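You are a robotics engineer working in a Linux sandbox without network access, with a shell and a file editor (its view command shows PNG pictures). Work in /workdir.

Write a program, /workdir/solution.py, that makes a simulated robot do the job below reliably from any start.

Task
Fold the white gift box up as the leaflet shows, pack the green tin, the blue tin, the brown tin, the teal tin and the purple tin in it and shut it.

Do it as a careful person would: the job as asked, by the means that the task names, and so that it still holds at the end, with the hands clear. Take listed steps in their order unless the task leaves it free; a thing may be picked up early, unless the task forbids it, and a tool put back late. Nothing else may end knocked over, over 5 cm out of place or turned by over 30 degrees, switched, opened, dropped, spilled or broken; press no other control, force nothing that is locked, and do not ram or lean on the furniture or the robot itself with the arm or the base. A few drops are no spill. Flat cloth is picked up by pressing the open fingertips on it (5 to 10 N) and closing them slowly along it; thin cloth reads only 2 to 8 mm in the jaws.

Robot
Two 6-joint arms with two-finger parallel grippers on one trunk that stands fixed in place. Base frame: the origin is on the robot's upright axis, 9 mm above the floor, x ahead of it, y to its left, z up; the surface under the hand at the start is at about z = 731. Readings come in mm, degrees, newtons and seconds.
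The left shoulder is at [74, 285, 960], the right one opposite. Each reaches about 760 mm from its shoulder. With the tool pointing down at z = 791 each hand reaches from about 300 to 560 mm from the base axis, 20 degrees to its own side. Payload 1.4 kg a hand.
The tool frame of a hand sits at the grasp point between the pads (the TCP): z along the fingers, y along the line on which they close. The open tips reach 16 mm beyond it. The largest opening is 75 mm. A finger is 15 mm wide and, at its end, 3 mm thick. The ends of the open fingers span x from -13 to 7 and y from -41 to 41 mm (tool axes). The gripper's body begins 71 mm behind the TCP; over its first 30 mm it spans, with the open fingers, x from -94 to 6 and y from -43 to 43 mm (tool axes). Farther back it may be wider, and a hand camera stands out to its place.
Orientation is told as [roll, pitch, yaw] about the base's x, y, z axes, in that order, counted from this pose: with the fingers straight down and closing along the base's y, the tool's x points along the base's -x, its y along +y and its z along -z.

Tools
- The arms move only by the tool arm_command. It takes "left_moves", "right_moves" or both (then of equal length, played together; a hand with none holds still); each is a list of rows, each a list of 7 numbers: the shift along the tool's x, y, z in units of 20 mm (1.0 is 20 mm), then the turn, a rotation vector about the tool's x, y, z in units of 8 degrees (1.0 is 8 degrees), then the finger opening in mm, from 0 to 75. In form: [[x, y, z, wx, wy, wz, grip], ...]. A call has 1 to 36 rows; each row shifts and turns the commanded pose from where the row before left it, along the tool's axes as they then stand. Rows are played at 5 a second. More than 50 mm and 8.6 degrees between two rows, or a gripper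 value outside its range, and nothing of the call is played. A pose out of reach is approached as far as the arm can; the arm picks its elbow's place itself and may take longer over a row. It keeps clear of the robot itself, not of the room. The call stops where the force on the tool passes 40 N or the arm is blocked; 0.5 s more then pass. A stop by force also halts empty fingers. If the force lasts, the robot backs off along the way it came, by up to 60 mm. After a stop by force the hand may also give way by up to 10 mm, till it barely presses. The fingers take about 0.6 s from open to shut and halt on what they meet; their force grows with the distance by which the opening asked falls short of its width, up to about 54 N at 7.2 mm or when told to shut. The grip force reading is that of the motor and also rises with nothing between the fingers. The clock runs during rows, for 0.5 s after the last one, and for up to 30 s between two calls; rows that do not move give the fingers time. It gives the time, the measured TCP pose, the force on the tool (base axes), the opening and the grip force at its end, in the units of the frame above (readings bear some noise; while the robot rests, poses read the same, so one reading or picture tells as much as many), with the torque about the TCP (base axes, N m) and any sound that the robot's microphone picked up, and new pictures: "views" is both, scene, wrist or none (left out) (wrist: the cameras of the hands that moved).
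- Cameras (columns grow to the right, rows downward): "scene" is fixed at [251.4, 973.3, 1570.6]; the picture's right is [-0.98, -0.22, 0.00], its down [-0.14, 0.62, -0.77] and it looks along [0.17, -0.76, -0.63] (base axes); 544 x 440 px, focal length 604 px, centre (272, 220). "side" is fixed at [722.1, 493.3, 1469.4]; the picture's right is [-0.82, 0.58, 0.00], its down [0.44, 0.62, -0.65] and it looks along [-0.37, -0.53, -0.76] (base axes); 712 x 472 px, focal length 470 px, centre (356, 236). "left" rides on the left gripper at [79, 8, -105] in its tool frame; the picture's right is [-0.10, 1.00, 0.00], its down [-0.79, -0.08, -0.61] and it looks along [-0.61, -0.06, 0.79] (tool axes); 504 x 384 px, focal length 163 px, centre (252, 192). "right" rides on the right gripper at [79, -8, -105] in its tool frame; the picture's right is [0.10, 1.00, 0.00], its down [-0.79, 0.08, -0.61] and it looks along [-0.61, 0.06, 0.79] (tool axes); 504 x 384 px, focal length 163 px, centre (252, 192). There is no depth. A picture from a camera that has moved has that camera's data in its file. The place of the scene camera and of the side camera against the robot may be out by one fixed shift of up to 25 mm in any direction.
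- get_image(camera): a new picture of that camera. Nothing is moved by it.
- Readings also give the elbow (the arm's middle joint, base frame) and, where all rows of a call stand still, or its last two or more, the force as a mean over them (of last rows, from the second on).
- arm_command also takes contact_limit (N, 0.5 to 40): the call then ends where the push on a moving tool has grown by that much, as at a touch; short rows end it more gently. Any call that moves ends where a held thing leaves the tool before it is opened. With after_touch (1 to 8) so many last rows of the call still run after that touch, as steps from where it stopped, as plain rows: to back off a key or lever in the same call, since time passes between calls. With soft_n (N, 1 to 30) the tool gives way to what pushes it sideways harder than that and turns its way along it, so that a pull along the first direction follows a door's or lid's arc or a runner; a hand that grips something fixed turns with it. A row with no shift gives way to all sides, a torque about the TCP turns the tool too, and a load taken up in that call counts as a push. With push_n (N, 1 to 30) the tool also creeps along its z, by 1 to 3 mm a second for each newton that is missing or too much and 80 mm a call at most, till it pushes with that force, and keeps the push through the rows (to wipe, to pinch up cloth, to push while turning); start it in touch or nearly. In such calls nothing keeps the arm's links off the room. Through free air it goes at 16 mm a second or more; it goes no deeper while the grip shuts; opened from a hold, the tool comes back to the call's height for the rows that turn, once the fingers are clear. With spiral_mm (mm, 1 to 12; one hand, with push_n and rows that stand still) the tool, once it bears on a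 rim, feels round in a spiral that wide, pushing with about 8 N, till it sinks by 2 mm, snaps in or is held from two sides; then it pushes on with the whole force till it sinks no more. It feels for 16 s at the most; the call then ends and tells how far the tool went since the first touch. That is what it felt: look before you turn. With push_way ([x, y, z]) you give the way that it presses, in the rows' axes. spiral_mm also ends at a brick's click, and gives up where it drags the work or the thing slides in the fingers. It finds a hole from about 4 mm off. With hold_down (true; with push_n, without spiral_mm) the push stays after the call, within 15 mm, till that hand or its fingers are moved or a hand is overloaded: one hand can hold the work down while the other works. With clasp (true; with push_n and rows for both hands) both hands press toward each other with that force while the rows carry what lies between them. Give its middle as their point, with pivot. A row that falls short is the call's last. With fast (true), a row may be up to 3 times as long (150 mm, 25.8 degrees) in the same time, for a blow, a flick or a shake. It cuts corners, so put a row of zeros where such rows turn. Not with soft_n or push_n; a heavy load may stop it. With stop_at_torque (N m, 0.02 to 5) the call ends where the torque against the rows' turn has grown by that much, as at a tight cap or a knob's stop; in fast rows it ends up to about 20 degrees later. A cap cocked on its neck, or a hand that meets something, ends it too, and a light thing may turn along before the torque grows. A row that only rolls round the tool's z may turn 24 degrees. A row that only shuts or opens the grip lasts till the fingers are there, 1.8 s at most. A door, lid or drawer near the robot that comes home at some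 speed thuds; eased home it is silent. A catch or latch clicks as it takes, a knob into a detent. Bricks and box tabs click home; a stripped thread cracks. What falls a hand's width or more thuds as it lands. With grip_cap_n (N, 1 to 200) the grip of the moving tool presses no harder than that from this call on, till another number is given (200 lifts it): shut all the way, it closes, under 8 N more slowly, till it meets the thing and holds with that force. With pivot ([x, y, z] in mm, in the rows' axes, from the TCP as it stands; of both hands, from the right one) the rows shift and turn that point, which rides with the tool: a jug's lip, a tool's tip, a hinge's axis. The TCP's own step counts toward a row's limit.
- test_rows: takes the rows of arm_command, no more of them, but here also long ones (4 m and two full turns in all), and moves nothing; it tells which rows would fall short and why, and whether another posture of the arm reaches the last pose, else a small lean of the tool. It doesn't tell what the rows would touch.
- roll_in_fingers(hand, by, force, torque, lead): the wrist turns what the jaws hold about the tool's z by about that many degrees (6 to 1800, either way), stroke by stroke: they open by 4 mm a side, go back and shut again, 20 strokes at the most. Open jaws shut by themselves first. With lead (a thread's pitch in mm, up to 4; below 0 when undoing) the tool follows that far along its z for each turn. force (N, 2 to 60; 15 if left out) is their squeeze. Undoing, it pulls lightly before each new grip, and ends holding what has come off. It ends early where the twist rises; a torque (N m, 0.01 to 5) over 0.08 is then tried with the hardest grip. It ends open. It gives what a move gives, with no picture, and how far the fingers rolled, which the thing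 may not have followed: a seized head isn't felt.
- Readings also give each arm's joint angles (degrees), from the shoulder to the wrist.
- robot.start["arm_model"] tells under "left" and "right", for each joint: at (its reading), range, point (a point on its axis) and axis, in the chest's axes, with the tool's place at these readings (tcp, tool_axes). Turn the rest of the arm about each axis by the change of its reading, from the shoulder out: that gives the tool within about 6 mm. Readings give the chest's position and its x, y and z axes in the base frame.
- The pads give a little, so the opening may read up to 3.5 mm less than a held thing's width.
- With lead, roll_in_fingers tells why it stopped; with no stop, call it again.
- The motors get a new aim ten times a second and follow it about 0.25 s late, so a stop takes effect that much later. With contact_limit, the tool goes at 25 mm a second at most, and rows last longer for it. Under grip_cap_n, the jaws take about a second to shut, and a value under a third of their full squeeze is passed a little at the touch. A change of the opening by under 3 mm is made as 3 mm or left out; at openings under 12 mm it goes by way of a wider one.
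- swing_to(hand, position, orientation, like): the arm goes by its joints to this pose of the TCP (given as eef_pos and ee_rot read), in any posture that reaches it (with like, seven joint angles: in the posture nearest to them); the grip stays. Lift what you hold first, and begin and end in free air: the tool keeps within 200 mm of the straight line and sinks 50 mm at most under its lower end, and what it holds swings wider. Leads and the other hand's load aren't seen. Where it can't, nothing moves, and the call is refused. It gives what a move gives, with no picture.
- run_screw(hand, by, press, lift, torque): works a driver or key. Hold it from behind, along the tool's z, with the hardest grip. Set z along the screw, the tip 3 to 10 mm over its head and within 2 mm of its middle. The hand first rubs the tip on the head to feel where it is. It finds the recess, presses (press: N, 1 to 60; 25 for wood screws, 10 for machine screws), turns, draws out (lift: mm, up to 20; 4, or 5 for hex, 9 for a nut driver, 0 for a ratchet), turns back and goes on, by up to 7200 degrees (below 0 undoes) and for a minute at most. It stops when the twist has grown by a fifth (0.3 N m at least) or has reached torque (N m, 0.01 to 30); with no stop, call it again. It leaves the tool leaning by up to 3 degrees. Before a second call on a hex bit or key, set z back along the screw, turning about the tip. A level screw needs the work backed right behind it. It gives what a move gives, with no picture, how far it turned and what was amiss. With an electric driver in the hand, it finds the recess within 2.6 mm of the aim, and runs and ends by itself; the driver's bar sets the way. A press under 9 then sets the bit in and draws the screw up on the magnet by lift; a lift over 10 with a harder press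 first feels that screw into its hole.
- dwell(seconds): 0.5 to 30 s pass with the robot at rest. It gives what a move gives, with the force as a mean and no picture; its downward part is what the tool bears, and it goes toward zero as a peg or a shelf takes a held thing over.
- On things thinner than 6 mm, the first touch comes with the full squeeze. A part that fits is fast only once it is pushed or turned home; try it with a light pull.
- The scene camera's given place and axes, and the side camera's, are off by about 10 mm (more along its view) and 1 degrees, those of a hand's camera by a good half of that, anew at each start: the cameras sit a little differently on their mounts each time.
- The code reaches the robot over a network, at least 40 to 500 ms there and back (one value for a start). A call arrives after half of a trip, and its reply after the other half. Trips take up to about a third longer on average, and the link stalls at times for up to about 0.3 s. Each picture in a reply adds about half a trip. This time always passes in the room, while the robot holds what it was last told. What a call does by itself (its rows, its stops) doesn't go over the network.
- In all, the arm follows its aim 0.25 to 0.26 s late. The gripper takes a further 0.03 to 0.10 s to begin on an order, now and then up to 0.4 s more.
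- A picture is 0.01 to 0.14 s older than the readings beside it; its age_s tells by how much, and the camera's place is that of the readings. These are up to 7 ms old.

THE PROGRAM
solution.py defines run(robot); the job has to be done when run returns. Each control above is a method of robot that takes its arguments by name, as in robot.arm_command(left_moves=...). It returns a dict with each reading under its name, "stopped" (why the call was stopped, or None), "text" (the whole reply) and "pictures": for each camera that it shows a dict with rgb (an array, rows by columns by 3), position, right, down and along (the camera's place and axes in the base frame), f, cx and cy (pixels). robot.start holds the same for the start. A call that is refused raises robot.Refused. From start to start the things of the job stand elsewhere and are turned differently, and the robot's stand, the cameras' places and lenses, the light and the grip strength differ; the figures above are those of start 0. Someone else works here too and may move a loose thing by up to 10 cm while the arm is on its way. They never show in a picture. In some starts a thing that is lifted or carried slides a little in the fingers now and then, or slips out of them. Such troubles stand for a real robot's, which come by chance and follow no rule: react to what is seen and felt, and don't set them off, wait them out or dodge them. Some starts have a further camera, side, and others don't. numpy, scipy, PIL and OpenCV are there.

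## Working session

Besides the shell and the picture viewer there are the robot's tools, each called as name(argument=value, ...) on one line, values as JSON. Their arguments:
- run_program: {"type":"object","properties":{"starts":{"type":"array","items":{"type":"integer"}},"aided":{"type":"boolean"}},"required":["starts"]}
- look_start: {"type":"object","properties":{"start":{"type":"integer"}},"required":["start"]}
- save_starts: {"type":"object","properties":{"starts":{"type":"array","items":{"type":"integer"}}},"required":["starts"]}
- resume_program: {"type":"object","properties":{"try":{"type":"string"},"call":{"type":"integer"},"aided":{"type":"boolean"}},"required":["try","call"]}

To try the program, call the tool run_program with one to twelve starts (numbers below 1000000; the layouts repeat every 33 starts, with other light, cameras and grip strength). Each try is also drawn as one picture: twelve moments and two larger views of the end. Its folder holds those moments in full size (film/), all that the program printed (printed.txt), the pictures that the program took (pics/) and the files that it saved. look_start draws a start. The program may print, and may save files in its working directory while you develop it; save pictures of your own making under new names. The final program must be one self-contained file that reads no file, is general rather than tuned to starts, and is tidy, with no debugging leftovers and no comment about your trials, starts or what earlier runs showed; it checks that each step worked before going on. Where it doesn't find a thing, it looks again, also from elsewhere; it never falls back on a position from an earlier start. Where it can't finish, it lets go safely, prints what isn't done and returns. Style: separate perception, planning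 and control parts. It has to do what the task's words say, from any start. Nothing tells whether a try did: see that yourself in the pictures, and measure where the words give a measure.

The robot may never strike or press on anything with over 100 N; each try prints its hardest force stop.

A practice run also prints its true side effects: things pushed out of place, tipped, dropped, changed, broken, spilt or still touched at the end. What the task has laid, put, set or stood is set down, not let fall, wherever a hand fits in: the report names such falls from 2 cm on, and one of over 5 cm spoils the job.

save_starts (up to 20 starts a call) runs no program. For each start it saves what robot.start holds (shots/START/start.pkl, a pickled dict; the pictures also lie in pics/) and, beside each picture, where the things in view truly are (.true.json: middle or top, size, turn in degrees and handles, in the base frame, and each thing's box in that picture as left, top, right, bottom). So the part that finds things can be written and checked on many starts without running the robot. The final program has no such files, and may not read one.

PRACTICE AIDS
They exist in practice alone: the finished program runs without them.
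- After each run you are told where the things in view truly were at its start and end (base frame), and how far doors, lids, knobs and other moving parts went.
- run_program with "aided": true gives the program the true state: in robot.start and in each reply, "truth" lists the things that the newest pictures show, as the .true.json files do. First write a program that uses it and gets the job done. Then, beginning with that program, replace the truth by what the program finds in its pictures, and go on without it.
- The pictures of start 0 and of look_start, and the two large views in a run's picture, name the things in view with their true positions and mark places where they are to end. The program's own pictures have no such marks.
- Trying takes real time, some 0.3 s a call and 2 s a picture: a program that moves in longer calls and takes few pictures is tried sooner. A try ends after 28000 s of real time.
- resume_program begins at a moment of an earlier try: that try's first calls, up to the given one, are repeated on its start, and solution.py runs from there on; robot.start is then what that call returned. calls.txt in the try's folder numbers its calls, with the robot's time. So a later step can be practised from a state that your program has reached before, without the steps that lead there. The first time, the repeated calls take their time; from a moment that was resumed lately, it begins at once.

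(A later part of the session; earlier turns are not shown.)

```bash
cd /workdir && cat src/d_seec.py src/f_ctl.py src/d_seeb.py
```

```text
POOR_FIT, GOOD_FIT = 0.38, 0.6


class Scene:
    """What is known of the box, the tins and the bench, kept up to date from pictures."""

    def __init__(self, estimator):
        self.estimator, self.bench, self.surveyed = estimator, None, []
        self.loose, self.packed, self.setbacks = {}, {}, []

    def tins(self, without=()):
        """Where the tins' feet are, in base axes."""
        packed = {colour: apply(self.estimator.box(), spot) for colour, spot in self.packed.items()}
        return [place for colour, place in {**self.loose, **packed}.items() if colour not in without]

    def find_blank(self, views):
        """Search the whole bench for the flat blank; says whether it was there."""
        estimator = self.estimator
        estimator.reset(estimator.blocks["place"], (400, 100, 740, 0), (1, 1, 10, 1))
        score, slide = max((estimator.search(view, 290, 180) for view in views), key=lambda found: found[0])
        estimator.expect_shift(30, 6, estimator.box() @ slide)
        return score > 0.14

    def survey(self, views):
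        """Take in pictures of the flat blank, and draw up the bench and the tins from all so far."""
        estimator = self.estimator
        for view in sorted(views, key=lambda view: -estimator.search(view, 72, 12)[0]):
            if view.name in HANDS:
                estimator.see_fingers(view)
            score, slide = estimator.search(view, 72, 12)
            if score > 0.06 and estimator.see_box(view, slide) > 0.6:
                self.surveyed.append(view)
        self.loose = find_tins(estimator, self.surveyed, TIN_HUES, self._everywhere())
        self.bench = Bench(estimator, self.surveyed, self.loose.values())

    def follow_box(self, view, without=()):
        """Take in a picture of the box where it is thought to be; gives the share of edges that fit."""
        self.estimator.clutter = tin_spheres(self.tins())
        self.estimator.expect_shift(1.5, 0.7)
        view.fit = self.estimator.see_box(view, without=without)
        return view.fit

    def other_places(self, views, reach=120, swing=45, without=()):
        """The pictures that seem to show the box elsewhere, each with the pose that it suggests."""
        estimator, places = self.estimator, []
        estimator.clutter = tin_spheres(self.tins())
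        for view in views:
            here = estimator.search(view, 0, 0, without)[0]
            there, slide = estimator.search(view, reach, swing, without)
            if there > here + 0.1:
                places.append((view, estimator.box() @ slide))
        return places

    def find_box(self, views, without=()):
        """Take in several pictures of the box; says whether it was there.
        A new place that one picture suggests has to be borne out by the others."""
        estimator = self.estimator
        state, covariance = estimator.state, estimator.covariance

        def support(leading=None, box=None):
            estimator.state, estimator.covariance = state.copy(), covariance.copy()
            if leading:
                estimator.expect_shift(25, 6, box)
            for view in sorted(views, key=lambda view: view is not leading):
                self.follow_box(view, without)
            fits = np.array([view.fit if view.fit > GOOD_FIT else self.follow_box(view, without) for view in views])
            if leading and ((fits > GOOD_FIT).sum() < 2 or self.bench.room(box[:3, 3]) < 40):
                return -np.inf
            return np.nansum(fits - 0.5) - 0.1 * bool(leading)

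        for search in ((120, 45, without), (264, 72)):
            places = self.other_places(views, *search)
            best = max([(), *places], key=lambda place: support(*place)) if places else ()
            if support(*best) > 0:
                return True
            estimator.state, estimator.covariance = state, covariance
        return False

    def read_angles(self, views, scans):
        """Take from each list of trials the one that the pictures bear out best."""
        fitting = [view for view in views if view.fit > GOOD_FIT]
        for trials in scans:
            scores = sum(self.estimator.rate_angles(view, trials) for view in fitting or views)
            for name, angle in trials[scores.argmax()].items():
                self.estimator.expect_angle(name, angle, 3)
        for view in views:
            self.follow_box(view)

    def follow_tins(self, views):
        """Look for the loose tins that aren't where they were, and for those that are missing."""
        for colour in TIN_HUES:
            if colour in self.loose:
                if all(find_tin(self.estimator, view, colour, self.loose[colour], 16)[1] < 0.6 for view in views):
                    self.sight_tin(views, colour, self.loose[colour] + square_grid(5, 135))
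            elif colour not in self.packed:
                self.sight_tin(views, colour, self._everywhere())

    def sight_tin(self, views, colour, feet):
        """Look for a tin at the places of a square grid and note where it is; says whether it was seen."""
        vacant = self.bench.inset(feet) > 15
        for other in self.tins([colour]):
            vacant &= np.linalg.norm(feet - other, axis=1) > 1.4 * TIN_RADIUS
        found = find_tins(self.estimator, views, [colour], feet, vacant)
        if found:
            self.note_tin(colour, found[colour])
        return bool(found)

    def note_tin(self, colour, place):
        """A tin counts as packed on one of the floor's spots, as loose elsewhere, and as missing with no place."""
        self.loose.pop(colour, None)
        self.packed.pop(colour, None)
        if place is not None:
            inside = apply(inverse(self.estimator.box()), place)
            if np.linalg.norm(TIN_SPOTS - inside, axis=1).min() < 11:
                self.packed[colour] = inside
            else:
                self.loose[colour] = place

    def _everywhere(self):
        return apply(self.estimator.box(), (60, -100, 0)) + square_grid(5, 460)


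def tin_spheres(feet):
    return np.array([(*(foot + TIN_HEIGHT / 2 * EZ), TIN_RADIUS + 4) for foot in feet]).reshape(-1, 4)

# ---------------------------------------------------------------------------
# Control
# ---------------------------------------------------------------------------

class Rig:
    """Turns aims into rows, making up for the arms' errors, friction and softness."""

    def __init__(self, robot):
        self.robot, self.reply, self.stop, self.clicks = robot, robot.start, None, 0
        self.arms = {name: ArmModel(name, robot.start) for name in HANDS}
        self.estimator = Estimator(self.arms)
        self.commanded = {name: tool_reading(self.reply, name) for name in HANDS}
        self.lag = {name: np.zeros(6) for name in HANDS}
        self.trim = {name: np.zeros(6) for name in HANDS}
        self.aim = {name: Aim(self.tool(name), self.gap(name)) for name in HANDS}
        self.wanted = {name: self.joints(name) for name in HANDS}

    def load(self, name):
        """Torques (N m) that bear on the joints, from how far they trail their commands."""
        read, commanded = self.arms[name].solve(np.array([tool_reading(self.reply, name), self.commanded[name]]))[0]
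        return ArmModel.STIFFNESS * (read - commanded)

    def joints(self, name):
        return self.arms[name].solve(tool_reading(self.reply, name))[0] + ArmModel.FLEX * self.load(name)

    def tool(self, name):
        return self.estimator.tool(name, self.joints(name))

    def gap(self, name):
        return self.reply[name + "_finger_gap"]

    def force(self, name):
        """The force on the fingertips that best explains the load on the joints."""
        arm, weights = self.arms[name], 1 / (ArmModel.FRICTION * ArmModel.STIFFNESS)
        rates = arm.levers(self.joints(name))[0]
        return np.linalg.lstsq(rates * weights[:, None], self.load(name) * weights, rcond=None)[0]

    def view(self, camera):
        pictures = self.reply.get("pictures") or {}
        if camera not in pictures:
            pictures = self._listen(self.robot.get_image(camera=camera))["pictures"]
        return View(camera, pictures[camera], {name: self.joints(name) for name in HANDS},
                    {name: self.gap(name) for name in HANDS})

    def _command_for(self, name, aim):
        arm, joints = self.arms[name], self.estimator.readings_for(name, aim.tool)
        travel = joints - self.wanted[name]
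        self.wanted[name] = joints
        self.lag[name] = np.clip(self.lag[name] + travel / 0.3, -1, 1)
        self.trim[name] *= np.exp(-np.abs(travel).max() / 10)
        return arm.chain(joints + arm.FRICTION * self.lag[name] + self.trim[name]
                         + arm.give(joints, aim.force, aim.torque))[0]

    def _send(self, orders):
        """Play orders, each a commanded pose and an opening for each moving hand. Gives those that a stop left over."""
        moves, poses, before = {}, dict(self.commanded), {name: self.joints(name) for name in orders[0]}
        for order in orders:
            for name, (there, gap) in order.items():
                here, poses[name] = poses[name], there
                row = [*apply(inverse(here), there[:3, 3]) / 20, *rotation_between(here, there) / 8, gap]
                moves.setdefault(name + "_moves", []).append([float(value) for value in row])
        verdict = self._listen(self.robot.test_rows(**moves))["text"]
        if "would fall short" in verdict:
            raise self._broken_off(verdict)
        self.commanded = poses
        self._take(self.robot.arm_command(**moves))
        for name, joints in before.items():
            self.estimator.arm_moved(name, np.abs(self.joints(name) - joints).max())
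        if not self.stop:
            return []
        idle = {name: (poses[name], self.aim[name].opening()) for name in HANDS}
        row = re.search(r"row (\d+)", self.stop)
        return [{**idle, **order} for order in orders[min(int(row[1]) if row else 36, len(orders)) - 1:]]

    def _listen(self, reply):
        self.clicks += reply["text"].count("click")
        return reply

    def _take(self, reply):
        """After any stop, the next rows of both hands count from where they are."""
        self.reply, self.stop = self._listen(reply), reply["stopped"] or "".join(re.findall(".*out of reach.*", reply["text"]))
        if self.stop:
            self.commanded = {name: tool_reading(reply, name) for name in HANDS}

    def _broken_off(self, reason):
        """Take the hands' present state as their aims."""
        self.aim = {name: Aim(self.tool(name), self.gap(name), self.force(name), shut=self.gap(name) < CARD)
                    for name in HANDS}
        self.trim = {name: np.zeros(6) for name in HANDS}
        return Trouble(reason)

    @staticmethod
    def _eased(poses, order, millimetres):
        """Orders that lead from these poses to an order in small enough steps."""
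        count = max(steps_between(poses[name], goal, millimetres, 8.4) for name, (goal, _) in order.items())
        return [{name: (blend(poses[name], goal, k / count), gap) for name, (goal, gap) in order.items()}
                for k in range(1, count + 1)]

    def play(self, paths, holding=False):
        """Lead each hand through its aims. Card that slides between the fingers is reported
        as a lost load, which only counts when `holding`."""
        orders, poses = [], dict(self.commanded)
        for leg in range(max(map(len, paths.values()))):
            ends = {name: path[min(leg, len(path) - 1)] for name, path in paths.items()}
            count = max(max(steps_between(self.aim[name].tool, end.tool, end.stride, 7.5),
                            int(np.ceil(abs(end.gap - self.aim[name].gap) / end.stride))) for name, end in ends.items())
            for k in range(1, count + 1):
                aims = {name: self.aim[name].toward(end, k / count) for name, end in ends.items()}
                order = {name: (self._command_for(name, aim), aim.opening()) for name, aim in aims.items()}
                orders += self._eased(poses, order, 48)
                poses.update({name: goal for name, (goal, _) in order.items()})
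            self.aim.update(ends)
        stops = 0
        while orders:
            rest, orders = self._send(orders[:36]), orders[36:]
            if rest:
                stops += 1
                if holding or stops > 6 or "held thing" not in self.stop:
                    raise self._broken_off(self.stop)
                orders = self._eased(self.commanded, rest[0], 20) + [{**rest[0], **order} for order in rest[1:] + orders]

    def wait(self, seconds):
        self._take(self.robot.dwell(seconds=seconds))
        if self.stop:
            raise self._broken_off(self.stop)

    def miss(self, name):
        return apply(self.aim[name].tool, (0, 0, FINGER_END)) - apply(self.tool(name), (0, 0, FINGER_END))

    def settle(self, name, tolerance=1.5, tries=3):
        """Take out what friction has left between a free hand and its aim."""
        for _ in range(tries):
            if np.linalg.norm(self.miss(name)) < tolerance:
                return
            self.trim[name] += 0.7 * np.clip(self.wanted[name] - self.joints(name), -2, 2)
            self.play({name: [self.aim[name]]})



TIN_RADIUS, TIN_HEIGHT = 25.0, 26.0
TIN_HUES = {"green": 125, "blue": 225, "brown": 22, "teal": 180, "purple": 272}
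TIN_SPOTS = np.array([(x, y + 2, CARD) for x, y in ((0, 0), *product((-46, 46), (-46, 46)))])


def tin_scores(view, camera, hidden, feet, colour):
    """Up to 1: how much of the outline of a tin of that colour a picture shows at each place."""
    around = heading(np.arange(0, 360, 15))
    rim = feet[:, None] + TIN_RADIUS * around
    rim[..., 2] += TIN_HEIGHT * (((camera[:3, 3] - rim) * around).sum(-1) < 0)
    on, beyond = view.project(apply(inverse(camera), [rim, rim + 3 * around]).astype(np.float32))
    step = beyond - on + 1.2 * unit(beyond - on)
    toward, off = np.moveaxis(view.colour @ heading(vec(0, 120, 240) - TIN_HUES[colour])[:, :2], -1, 0)
    likeness = masked(np.maximum(toward - 0.9 * np.abs(off), 0), hidden)
    inside, outside = sample(likeness, on - step), sample(likeness, on + step)
    return np.nansum(np.tanh(3 * np.maximum(0, inside - outside) / (inside + 20)), 1) / len(around)


def find_tin(estimator, view, colour, around, reach):
    """The likeliest place of a tin's foot within `reach` of a point, and its score."""
    camera, hidden = estimator.box() @ view.in_box, estimator.hidden(view, False)
    for step, extent in ((4, reach), (1, 7)):
        feet = around + square_grid(step, extent)
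        scores = tin_scores(view, camera, hidden, feet, colour)
        around = feet[scores.argmax()]
    return np.average(feet, 0, np.exp((scores - scores.max()) / 0.02)), scores.max()


def find_tins(estimator, views, colours, feet, vacant=True):
    """Where the tins of these colours stand among the vacant places of a square grid, by the pictures together.
    Those not seen are left out."""
    size = round(np.sqrt(len(feet)))
    sights = [(view, estimator.box() @ view.in_box, estimator.hidden(view, False)) for view in views]

    def score_map(sight, colour):
        grid = np.concatenate([tin_scores(*sight, part, colour) for part in np.array_split(feet, len(feet) // 4000 + 1)])
        return cv2.dilate(grid.reshape(size, size), np.ones((5, 5))).ravel()

    scores = {colour: np.reshape([score_map(sight, colour) for sight in sights], (-1, len(feet))) for colour in colours}
    found = {}
    while scores:
        votes = {colour: (each ** 4).sum(0) * vacant for colour, each in scores.items()}
        colour = max(votes, key=lambda name: votes[name].max())
        spot = votes[colour].argmax()
        seen = [(*find_tin(estimator, view, colour, feet[spot], 16), view.name in HANDS)
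                for view, score in zip(views, scores.pop(colour)[:, spot]) if score > 0.55]
        if seen:
            found[colour] = np.average([place for place, _, _ in seen], 0,
                                       [score ** 8 * (1 + 3 * close) for _, score, close in seen])
            vacant = vacant & (np.linalg.norm(feet - found[colour], axis=1) > 1.7 * TIN_RADIUS)
    return found


class Bench:
    """A plan of the bench top, made while the blank lies flat: its near edge and the things that stand on it.
    Its axes have their origin on the edge in front of the robot, x across the bench."""

    CELL, CORNER, SHAPE = 5.0, vec(-100, -900, 0), (170, 340, 76)
    HEIGHT_BY_WIDTH = (0, 45, 50), (0, 90, 280)

    def __init__(self, estimator, views, tins):
        self.frame = self._near_edge(estimator, views)
        cells = np.moveaxis(np.indices(self.SHAPE[:2] + (1,))[..., 0], 0, -1)
        local = self.CORNER + self.CELL * cells
        points = apply(self.frame, local)
        ours = estimator.edges.covers(apply(inverse(estimator.box()), points))
        for tin in tins:
            ours |= np.linalg.norm(points - tin, axis=-1) < TIN_RADIUS + 6
        clear = self._seen_bare(estimator, views, points) | ndimage.binary_dilation(ours, iterations=2)
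        taken = ndimage.binary_opening(~clear & (local[..., 0] > 10) & (points[..., 0] > CHEST[1, 0] + 30), np.ones((4, 6)))
        inward = ndimage.distance_transform_edt(taken, (self.CELL, 1e4))
        solid = np.interp(inward, *self.HEIGHT_BY_WIDTH)[..., None] > self.CELL * np.arange(self.SHAPE[2])
        self.distances = ndimage.distance_transform_edt(~solid, self.CELL).astype(np.float32)

    def room(self, points):
        """How far points are from the things on the bench."""
        cells = np.rint((apply(inverse(self.frame), points) - self.CORNER) / self.CELL).astype(int)
        return self.distances[tuple(np.moveaxis(np.clip(cells, 0, np.subtract(self.SHAPE, 1)), -1, 0))]

    def inset(self, points):
        """How far points lie behind the near edge."""
        return apply(inverse(self.frame), points)[..., 0]

    def _near_edge(self, estimator, views):
        level = estimator.box()[2, 3]
        points = (square_grid(self.CELL, 500) + (400, 0, level)).reshape(201, 201, 3)
        bare = points[self._seen_bare(estimator, views, points)]
        best = (-np.inf, None)
        for angle in np.arange(-60, 60, 0.5):
            counts = np.histogram(bare @ heading(angle), np.arange(0, 500, 2.5))[0]
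            rise = np.convolve(counts, np.r_[np.ones(10), -2 * np.ones(10)], "valid")
            if rise.max() > best[0]:
                best = (rise.max(), pose(turn(EZ, angle), 2.5 * (rise.argmax() + 8) * heading(angle) + level * EZ))
        return best[1]

    @staticmethod
    def _seen_bare(estimator, views, points):
        card = estimator.edges.covers(apply(inverse(estimator.box()), points))
        border, bare = ndimage.binary_dilation(card, iterations=6) & ~card, np.zeros(card.shape, bool)
        for view in views:
            local = apply(inverse(estimator.box() @ view.in_box), points)
            tint = sample(masked(coolness(view.colour), estimator.hidden(view)), view.project(local))
            tints = [tint[region & np.isfinite(tint)] for region in (card, border)]
            if min(map(len, tints)) > 50:
                bare |= ndimage.binary_erosion(tint > np.mean([np.median(values) for values in tints]))
        return bare
```

```bash
cd /workdir && python3 sm.py 108 17 2>&1 | cut -c1-260 | tail -80
```

```text
== 108_start136  17#757 G[401 29 3] (flap75) | 18 19#953 (be+82/89 be-80/89 back90 lid89/94 flap77/86) END 1932s 505M cpu 249  | 
== 108_start142  17#806 G[401 39 1] (back26 flap70/80) | 18#864 <stopped in row 6 (right hand): the held thing left the tool;> () | 19#1027 (be+79/90 be-82/89 back88 lid91 flap73/86) END 1950s 482M cpu 283  | 
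== 108_start144  
== 108_start145  17#647 G[404 38 4] (fe-97/90 back29 lid17 flap78) | 18#709 <stopped in row 5 (right hand): the held thing left the tool;> <the green tin isn't where it should be> () | 19#863 (be-81/89 back92/87 lid88/95) END 1782s 508M cpu 225  | 
== 108_start154  17#850 G[405 69 2] (flap79) | 18#906 <the purple tin isn't where it should be> <the purple tin isn't where it should be> <the purple tin isn't where it should be> <the purple tin isn't where it should be> <the purple tin isn't where it should 
== 108_start155  17#844 G[403 15 3] (back30 lid17 flap73/80) | 18 19#1040 (be-79/89 back90 lid90 flap73/86) END 2126s 456M cpu 347  | 
== 108_start156  17 18 19#967 G[434 60 1] (be+79/90 rim79/91 inner100/88 back54 lid57 flap72/26) <something is in the way> (be+79/99) G[405 36 0] <something is in the way> (be+79/107) <something is in the way> (be+79/101) G[401 15 -17] <something is in the way
== 108_start158  17#656 G[399 37 -0] (fe-82/90 flap75) | 18#714 <the purple tin isn't where it should be> () | 19#863 (back90 lid92 flap74/86) END 1715s 492M cpu 221  | 
== 108_start161  
== 108_start162  17#897 G[405 25 -0] (back21 flap80) | 18#951 <the green tin isn't where it should be> <the purple tin isn't where it should be> <stopped in row 5 (left hand): the held thing left the tool; > () | 19#1131 (be+79/89 be-80/89 back88 lid92) END 21
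```

```bash
cd /workdir && for r in runs/103_* runs/108_*; do echo "$r: $(awk '/^19 shut/{f=1} f&&/miss/{printf "%s ", $0}' $r/printed.txt | tr -s ' ' | cut -c1-330)"; done; cat src/c_box.py; sed -n 1,110p src/e_plan.py
```

```text
runs/103_start102:  miss [-0.7 15.3 1.1] miss [0.8 8.5 3. ] miss [ 8.1 -5.8 6. ] miss [7.1 7.6 8. ] miss [7.3 5.7 9.6] miss [7.7 5.1 9.3] 
runs/103_start105:  miss [ 3.2 -1.6 2. ] miss [2.8 0.1 2.9] miss [3.3 2.3 7. ] 
runs/103_start108:  miss [6.3 3.5 6.4] miss [7. 5.1 5.8] miss [ 7.3 6.4 10.5] 
runs/103_start110:  miss [ 0.8 7.3 -0.9] miss [ 0.3 9.2 -2.4] miss [1.3 6.5 2.4] 
runs/103_start115:  miss [0.7 2.3 2.4] miss [0.4 2.9 2.1] miss [1.2 4.1 5.5] 
runs/103_start117:  miss [1.1 6.7 1.4] miss [1.4 9.6 3.5] miss [1.9 5.9 4.6] 
runs/103_start118:  miss [5.5 6.7 4.2] miss [2.2 4.6 3.6] miss [ 7.7 -10.6 2.5] 
runs/103_start120:  miss [ 0.9 2. -3.1] miss [ 0.6 2.6 -2.6] miss [1. 3.3 0. ] 
runs/103_start124:  miss [1.7 2.8 0. ] miss [1.2 4.6 0.4] miss [2.2 7.1 5.2] 
runs/103_start126:  miss [2.1 1.9 1.2] miss [2.8 3.2 3.4] miss [4. 5.1 8.1] 
runs/103_start127:  miss [-0.6 12.1 2.2] miss [1.9 6.6 3.7] miss [ 6.5 -7.1 4.1] miss [6.2 5.2 5.8] miss [7.4 2.9 7.1] miss [5.9 1.6 8.3] 
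runs/103_start130:  miss [-2.6 3.2 -0.9] miss [-3. 5. -2.] miss [-1.3 6. 4.1] 
runs/108_start136:  miss [ 1.9 -0.4 2.3] miss [2.5 2.8 0.4] miss [4.6 3.9 5.9] 
runs/108_start142:  miss [-0.9 1. 0.2] miss [0.5 2.7 1.1] miss [1.6 5.6 5.6] 
runs/108_start144: 
runs/108_start145:  miss [0.9 2.6 2.8] miss [0.6 2.9 2.9] miss [2.9 5.8 7.4] 
runs/108_start154:  miss [5. 0.6 6.4] miss [4.8 3.9 6.6] miss [5.9 2.3 8.7] 
runs/108_start155:  miss [2.1 2.3 0.3] miss [2.9 4.4 1.2] miss [5.5 3.8 6.6] 
runs/108_start156:  miss [3.1 5.5 6. ] miss [3.2 6.1 5.1] miss [ -5.5 1.5 -10.5] miss [ -8.7 -45.6 -43.5] miss [ -5.2 -43.1 -35.2] miss [ -9.8 -47.8 -40.8] miss [ -6.3 -47.2 -34.9] miss [ -7.4 -49.6 -40.3] miss [ -5.9 -47.3 -33.2] 
runs/108_start158:  miss [ 2.2 4.4 -2.1] miss [ 3. 4.2 -0.9] miss [3.3 6.8 4.4] 
runs/108_start161: 
runs/108_start162:  miss [1.7 3.9 1.8] miss [2.1 3.5 2.7] miss [3.8 5.6 4.2] 

# ---------------------------------------------------------------------------
# Box model.  Box axes: origin on the bench under the middle of the floor,
# y from the front wall toward the lid, z up.
# ---------------------------------------------------------------------------

CARD = 3.0
HALF_WIDTH, HALF_DEPTH, WALL = 91.5, 96.5, 43.0
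EAR_HINGE, LID_HINGE, FLAP_HINGE, WING_HINGE = 93.3, 139.5, 322.7, 87.7


class Panel:
    """A stiff piece of the blank. Its outline runs anticlockwise as it lies flat;
    the last edge (last corner to first) is the crease that joins it to its parent."""

    def __init__(self, parent, outline, free_edges):
        self.parent = parent
        self.outline = np.array([(x, y, CARD / 2) for x, y in outline])
        self.free_edges = free_edges
        self.hinge = (self.outline[0] + self.outline[-1]) / 2
        self.axis = unit(self.outline[0] - self.outline[-1])

    def mirrored(self, parent):
        last = len(self.outline) - 2
        return Panel(parent, [(-x, y) for x, y, _ in self.outline[::-1]], [last - i for i in self.free_edges])


def both_halves(half):
    return half + [(-x, y) for x, y in half[::-1]]


def cut_blank():
    side = Panel("floor", [(91.5, -93.3), (135, -93.3), (135, 93.3), (91.5, 93.3)], [1])
    front_ear = Panel("side+", [(95.2, -93.3), (95.2, -149.3), (123, -149.3), (133.4, -129.5), (133.4, -93.3)], [0, 1, 2, 3])
    back_ear = Panel("side+", [(133.4, 93.3), (133.4, 124), (123.3, 144), (95.2, 144), (95.2, 93.3)], [0, 1, 2, 3])
    wing = Panel("lid", [(87.7, 145), (102, 152.5), (113, 165), (123.3, 184), (123.3, 304), (87.7, 319)], [0, 1, 2, 3, 4])
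    return {
        "floor": Panel(None, both_halves([(91.5, -96.5), (91.5, 96.5)]), []),
        "side+": side, "side-": side.mirrored("floor"),
        "front ear+": front_ear, "front ear-": front_ear.mirrored("side-"),
        "back ear+": back_ear, "back ear-": back_ear.mirrored("side-"),
        "front": Panel("floor", both_halves([(-93.3, -96.5), (-93.3, -139.5)]), [0, 2]),
        "rim": Panel("front", both_halves([(-89.5, -139.5), (-89.5, -146.3)]), [0, 2]),
        "inner": Panel("rim", both_halves([(-89.5, -146.3), (-87.3, -187), (-68, -187), (-66, -190.3), (-35, -190.3),
                                           (-33, -187)]), [0, 1, 3, 5, 7, 9, 10]),
        "back": Panel("floor", both_halves([(91.5, 96.5), (91.5, 139.5)]), [0, 2]),
        "lid": Panel("back", both_halves([(87.7, 139.5), (87.7, 322.7)]), []),
        "wing+": wing, "wing-": wing.mirrored("lid"),
        "flap": Panel("lid", both_halves([(83, 322.7), (71, 358)]), [0, 1, 2]),
    }


PANELS = cut_blank()
CREASES = [name for name in PANELS if name != "floor"]
LID_OUTLINE = np.vstack([PANELS[name].outline for name in ("wing+", "wing-", "flap")])
SLOTS = [(-69, -32, -92.2, -87.8), (32, 69, -92.2, -87.8)]


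def panel_frames(angles):
    """Where each panel of the flat blank has gone, given the crease angles."""
    frames = {"floor": np.eye(4)}
    for name in CREASES:
        panel = PANELS[name]
        frames[name] = frames[panel.parent] @ about(panel.hinge, panel.axis, angles.get(name, 0.0))
    return frames



# ---------------------------------------------------------------------------
# Planning
# ---------------------------------------------------------------------------

class Trouble(Exception):
    """A step can't be carried out."""


class OutOfReach(Trouble):
    """There is no room or reach for a step as things stand."""


class Aim:
    """Where a tool truly is to be, its opening, and the force (N) and torque (N m) that its fingertips exert."""

    def __init__(self, tool, gap, force=(0, 0, 0), torque=(0, 0, 0), shut=False, stride=30):
        self.tool, self.gap, self.force, self.torque = tool, gap, vec(*force), vec(*torque)
        self.shut, self.stride = shut, stride

    def opening(self):
        return 0.0 if self.shut else np.clip(self.gap, 0, OPEN)

    def toward(self, other, share):
        return Aim(blend(self.tool, other.tool, share), self.gap + share * (other.gap - self.gap),
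                   self.force + share * (other.force - self.force), self.torque + share * (other.torque - self.torque),
                   other.shut, other.stride)

    def placed(self, frame):
        return Aim(frame @ self.tool, self.gap, frame[:3, :3] @ self.force, frame[:3, :3] @ self.torque,
                   self.shut, self.stride)


class Mark:
    """One moment of a stroke, in box axes: a spot of the hand lies on a point, the hand is swung
    from the attitude that the planner picks for the stroke, and some creases have new angles.
    `carry` is how far the box has been moved by then, `stride` the longest step on the way there, and `support`
    the share of its force that a helping hand keeps. `then` is what follows: so many seconds of rest, a correction
    ("settle", "feel"), a check ("gripped", "arrived", "borne") or the helper's leaving ("alone")."""

    SHUT_TIPS = np.array([(x, side * y, z) for side in (1, -1)
                          for x, y, z in ((5.7, 2, FINGER_END), (-8, 2, FINGER_END), (6.5, 4.5, 0), (-20, 4.5, 0))])

    def __init__(self, point, spot, gap, force=(0, 0, 0), **more):
        self.point, self.spot, self.gap, self.force = vec(*point), vec(*spot), gap, vec(*force)
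        self.swing, self.carry, self.torque, self.angles = np.eye(3), np.eye(4), np.zeros(3), {}
        self.shut, self.against, self.stride, self.then, self.support = False, None, 30, None, 1.0
        vars(self).update(more)

    def but(self, **changes):
        return Mark(**{**vars(self), **changes})

    def tools(self, attitudes):
        tools = np.zeros(attitudes.shape[:-2] + (4, 4))
        tools[..., :3, :3] = self.swing @ attitudes
        tools[..., :3, 3] = self.point - tools[..., :3, :3] @ self.spot
        tools[..., 3, 3] = 1
        if self.against is not None:
            bulge = (self.against @ tools[..., :3, :3] @ (self.SHUT_TIPS - self.spot).T).max(-1)
            tools[..., :3, 3] -= bulge[..., None] * self.against
        return self.carry @ tools

    def aim(self, attitude):
        return Aim(self.tools(attitude), self.gap, self.force, self.torque, self.shut, self.stride)


def ending(marks, then):
    return marks[:-1] + [marks[-1].but(then=then)]


class Option:
    """One way to make a stroke: its marks, the attitudes to choose from (with what each costs),
    and the panels that the fingers may come close to. It begins at least at the height `hover`,
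    and its key marks are the ones checked for room."""

    def __init__(self, marks, attitudes, touching=tuple(PANELS), cost=0.0, hover=75, **details):
        self.hover = marks[0].but(point=np.maximum(marks[0].point, (-1e4, -1e4, hover)), stride=30, then=None)
        self.marks, self.touching, self.details = marks, touching, {"away": None, "bends": {}, **details}
        self.attitudes, self.costs = attitudes[0], attitudes[1] + cost
        marks = [self.hover] + marks
        traits = np.array([np.r_[apply(mark.carry, mark.point) - mark.spot, 4 * mark.force, mark.gap / 2,
                                 130 * (mark.carry[:3, :3] @ mark.swing).ravel()] for mark in marks])
        self.keys = [marks[index] for index in corners_of(traits, 14)]


def corners_of(line, tolerance):
    """Indices of the points that a polyline needs to keep its shape."""
    if len(line) < 3:
        return list(range(len(line)))
    chord, offsets = line[-1] - line[0], line - line[0]
    strays = np.linalg.norm(offsets - np.clip(offsets @ chord / (chord @ chord + 1e-9), 0, 1)[:, None] * chord, axis=1)
    split = strays.argmax() if strays.max() > tolerance else len(line) // 2
    if strays.max() <= tolerance and np.linalg.norm(chord[:3]) < 80:
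        return [0, len(line) - 1]
    return corners_of(line[:split + 1], tolerance)[:-1] + [split + k for k in corners_of(line[split:], tolerance)]


def attitudes(facings, pitches, rolls=(0,), cost=lambda facing, pitch, roll: (pitch / 80) ** 2 + (roll / 60) ** 2):
    grid = [(facing, pitch, roll) for facing in facings for pitch in pitches for roll in rolls]
    turns = Rotation.from_euler("ZXY", [(facing, roll, -pitch) for facing, pitch, roll in grid], degrees=True)
    return turns.as_matrix() @ np.diag([-1.0, 1, -1]), np.array([cost(*angles) for angles in grid])


def block_distance(points, low, high):
    return np.linalg.norm(np.maximum(0, np.maximum(low - points, points - high)), axis=-1)


def sphere_gaps(centres, radii, others):
    """Least gap between each set of spheres and the other spheres (x, y, z, radius)."""
```

```bash
cd /workdir && python3 sm.py 103 19 2>&1 | cut -c1-300; for r in 103_start118 103_start102 103_start127 108_start156; do echo == $r; awk '/^19 shut/{f=1} f' runs/$r/printed.txt | head -24 | cut -c1-200; done
```

```text
== 103_start102  19#1130 (be+82/90 back47/57 lid33) (be-82/90 back89 lid91 flap79/87) END 2328s cpu 288s cal  | 
== 103_start105  19#1022 (be+81/90 back88 lid92 flap77/85) END 2042s cpu 287s cal  | 
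== 103_start108  19 
== 103_start110  19#1308 G[376 2 13] (be-80/89 back88 lid93) END 2787s cpu 404s cal  | 
== 103_start115  19#1276 (be+80/89 be-81/89 back90 lid90 flap77/85) END 2705s cpu 302s cal  | 
== 103_start117  19#981 (back89 lid91) END 1968s cpu 236s cal  | 
== 103_start118  19#942 !953 ['stopped in row 5 (left hand): the force on the tool passed <stopped in row 5 (left hand): the force on the tool passed i> (back10/46 lid6/41) !966 ['the left wrist leant on something, up to 5 N'] !968 ['the left wrist leant on something, up to 6 N', 'heard: thu (be+79/
== 103_start120  19#899 (be-80/89 back90 lid90) END 1924s cpu 239s cal  | 
== 103_start124  19#1092 (be+80/89 back89 lid90 flap75/86) END 2248s cpu 299s cal  | 
== 103_start126  19#1049 (be+82/89 back88 lid91) END 2267s cpu 248s cal  | 
== 103_start127  19#1051 (back46 lid34) (be+81/89 be-80/89 back89 lid91 flap77/85) END 2339s cpu 293s cal  | 
== 103_start130  19#982 (be+81/89 be-81/89 back89 lid91) END 2259s cpu 292s cal  | 
== 103_start118
19 shutting the lid #942
   !! 953 ['stopped in row 5 (left hand): the force on the tool passed its limit at 43 N (the readings are from after the ']
    l[0 290](0,15,-50) bench=1 #949 
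shutting the lid: stopped in row 5 (left hand): the force on the tool passed its limit at 43 N (the readings are from after the stop); the commanded pose is now the measured one
  check #961 box[414 23 737 4] err[64 -162 26 -38] front ear+=79/90 front ear-=78/90 back=10/46 lid=6/41
   !! 966 ['the left wrist leant on something, up to 5 N']
   !! 968 ['the left wrist leant on something, up to 6 N', 'heard: thud, thud']
    l[0 290](12,30,-50) #964 
     miss [5.5 6.7 4.2]
     miss [2.2 4.6 3.6]
     miss [  7.7 -10.6   2.5]
    r[0 4](0,15,-4) #971 
  check #1003 box[414 23 737 4] err[40 -265 723 -72] front ear+=79/90 front ear-=78/90 back ear+=79/87 back ear-=78/85 back=18/47 lid=6/53 flap=76/91
shutting the lid: left hand would fall short: row 3 (row 3: the arm can't take that pose from this posture; short by 20.0 mm and 5.0 degrees; another posture of the arm reaches the last pose)
shutting the lid: left hand would fall short: row 8, 9, 10, 11, 12, 13, 14, 15, 16, 17, 18, 19, 20, 21, 22, 23, 24, 25, 26, 27, 28, 29, 30, 31, 32, 33, 34, 35, 36 (row 8: the arm can't take that pose 
shutting the lid: left hand would fall short: row 8, 9, 11, 12, 13, 14, 15, 16, 17, 18, 19, 20, 21, 22, 23, 24, 25, 26, 27, 28, 29, 30, 31, 32, 33, 34, 35, 36 (row 8: the arm can't take that pose from
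  check #1012 box[414 23 737 4] err[40 -265 723 -72] front ear+=79/90 front ear-=78/90 back ear+=79/87 back ear-=78/85 back=18/47 lid=10/53 flap=76/91
  goal [394 -17 -8] []
shutting the lid: left hand would fall short: row 1, 5, 6, 7, 8, 9, 10, 11, 12, 13, 14, 15, 16, 17, 18, 19, 20, 21, 22, 23, 24, 25, 26, 27, 28, 29, 30, 31, 32, 33, 34, 35, 36 (row 1: the arm can't tak
shutting the lid: left hand would fall short: row 8, 9, 11, 12, 13, 14, 15, 16, 17, 18, 19, 20, 21, 22, 23, 24, 25, 26, 27, 28, 29, 30, 31, 32, 33, 34, 35, 36 (row 8: the arm can't take that pose from
shutting the lid: left hand would fall short: row 8, 9, 11, 12, 13, 14, 15, 16, 17, 18, 19, 20, 21, 22, 23, 24, 25, 26, 27, 28, 29, 30, 31, 32, 33, 34, 35, 36 (row 8: the arm can't take that pose from
  check #1019 box[414 23 737 4] err[40 -265 723 -72] front ear+=79/90 front ear-=78/90 back ear+=79/87 back ear-=78/85 back=18/47 lid=10/53 flap=76/91
  goal [434 103 8] []
shutting the lid: left hand would fall short: row 2, 5, 6, 7, 8, 9, 10, 11, 12, 13, 14, 15, 16, 17, 18, 19, 20, 21, 22, 23, 24, 25, 26, 27, 28, 29, 30, 31, 32, 33, 34, 35, 36 (row 2: the arm can't tak
== 103_start102
19 shutting the lid #1130
    l[0 236](0,15,-50) #1133 
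     miss [-0.7 15.3  1.1]
     miss [0.8 8.5 3. ]
     miss [ 8.1 -5.8  6. ]
    r[0 4](0,15,-4) #1138 
  check #1174 box[400 14 745 -0] err[-2 4 -4 1] front ear+=78/90 front ear-=78/90 back ear+=82/90 back=47/57 lid=33/37
    l[0 175](-0,-0,-50) #1179 
     miss [7.1 7.6 8. ]
     miss [7.3 5.7 9.6]
     miss [7.7 5.1 9.3]
    r[0 4](-0,30,-4) #1184 
  check #1214 box[402 14 746 -0] err[-2 3 -3 -0] front ear+=77/90 front ear-=78/90 back ear+=82/90 back ear-=82/90 back=89/89 lid=91/93 flap=79/87
END 2328s cpu 288s calls 1214 views 204 every row is in reach
                                                                                                                                                                                                        
== 103_start127
19 shutting the lid #1051
    l[0 271](0,15,-50) #1056 
     miss [-0.6 12.1  2.2]
     miss [1.9 6.6 3.7]
     miss [ 6.5 -7.1  4.1]
    r[0 4](0,15,-4) #1061 
  check #1097 box[408 13 735 2] err[1 2 -2 0] front ear+=80/90 front ear-=78/90 rim=74/90 inner=103/90 back=46/47 lid=34/32
    l[0 175](-0,-0,-50) #1100 
     miss [6.2 5.2 5.8]
     miss [7.4 2.9 7.1]
     miss [5.9 1.6 8.3]
    r[0 4](-0,30,-4) #1105 
  check #1141 box[408 22 735 2] err[1 5 -2 1] front ear+=80/90 front ear-=78/90 back ear+=81/89 back ear-=80/89 rim=74/90 inner=103/90 back=89/87 lid=91/95 flap=77/85
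END 2339s cpu 293s calls 1141 views 199 every row is in reach
                                                                                                                                                                                                        
== 108_start156
19 shutting the lid #967
  goal [434 60 1] []
    r[0 -93](-0,15,0) #970 
  moved #990 box[429 62 738 3] err[-14 4 -1 1] front ear+=80/90 front ear-=79/90
    l[0 250](0,15,-50) #993 
     miss [3.1 5.5 6. ]
     miss [3.2 6.1 5.1]
     miss [ -5.5   1.5 -10.5]
    r[0 4](-0,30,-4) #998 
  check #1034 box[434 64 739 4] err[-14 5 -0 0] front ear+=80/90 front ear-=79/90 back ear+=79/90 rim=79/91 inner=100/88 back=54/54 lid=57/56 flap=72/26
    l[0 91](-0,-0,-50) #1037 
     miss [ -8.7 -45.6 -43.5]
    r[0 4](-0,30,-4) #1042 
shutting the lid: something is in the way
  check #1066 box[435 56 739 4] err[-15 5 -0 0] front ear+=80/90 front ear-=79/90 back ear+=79/99 rim=79/91 inner=100/88 back=55/54 lid=57/57 flap=71/26
  goal [405 36 0] []
    r[0 -93](-0,15,0) #1071 
  moved #1091 box[408 33 739 -0] err[-16 4 -0 1] front ear+=80/90 front ear-=79/90 back ear+=79/86 rim=79/92 inner=100/87 flap=71/26
    l[0 90](-0,-0,-50) #1094 
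     miss [ -5.2 -43.1 -35.2]
    r[0 4](0,15,-4) #1099 
shutting the lid: something is in the way
  check #1125 box[409 25 739 -1] err[-16 5 -0 0] front ear+=80/90 front ear-=79/90 back ear+=79/107 rim=79/92 inner=100/87 back=55/54 lid=56/57 flap=71/26
    l[0 91](-0,-0,-50) #1128 
```

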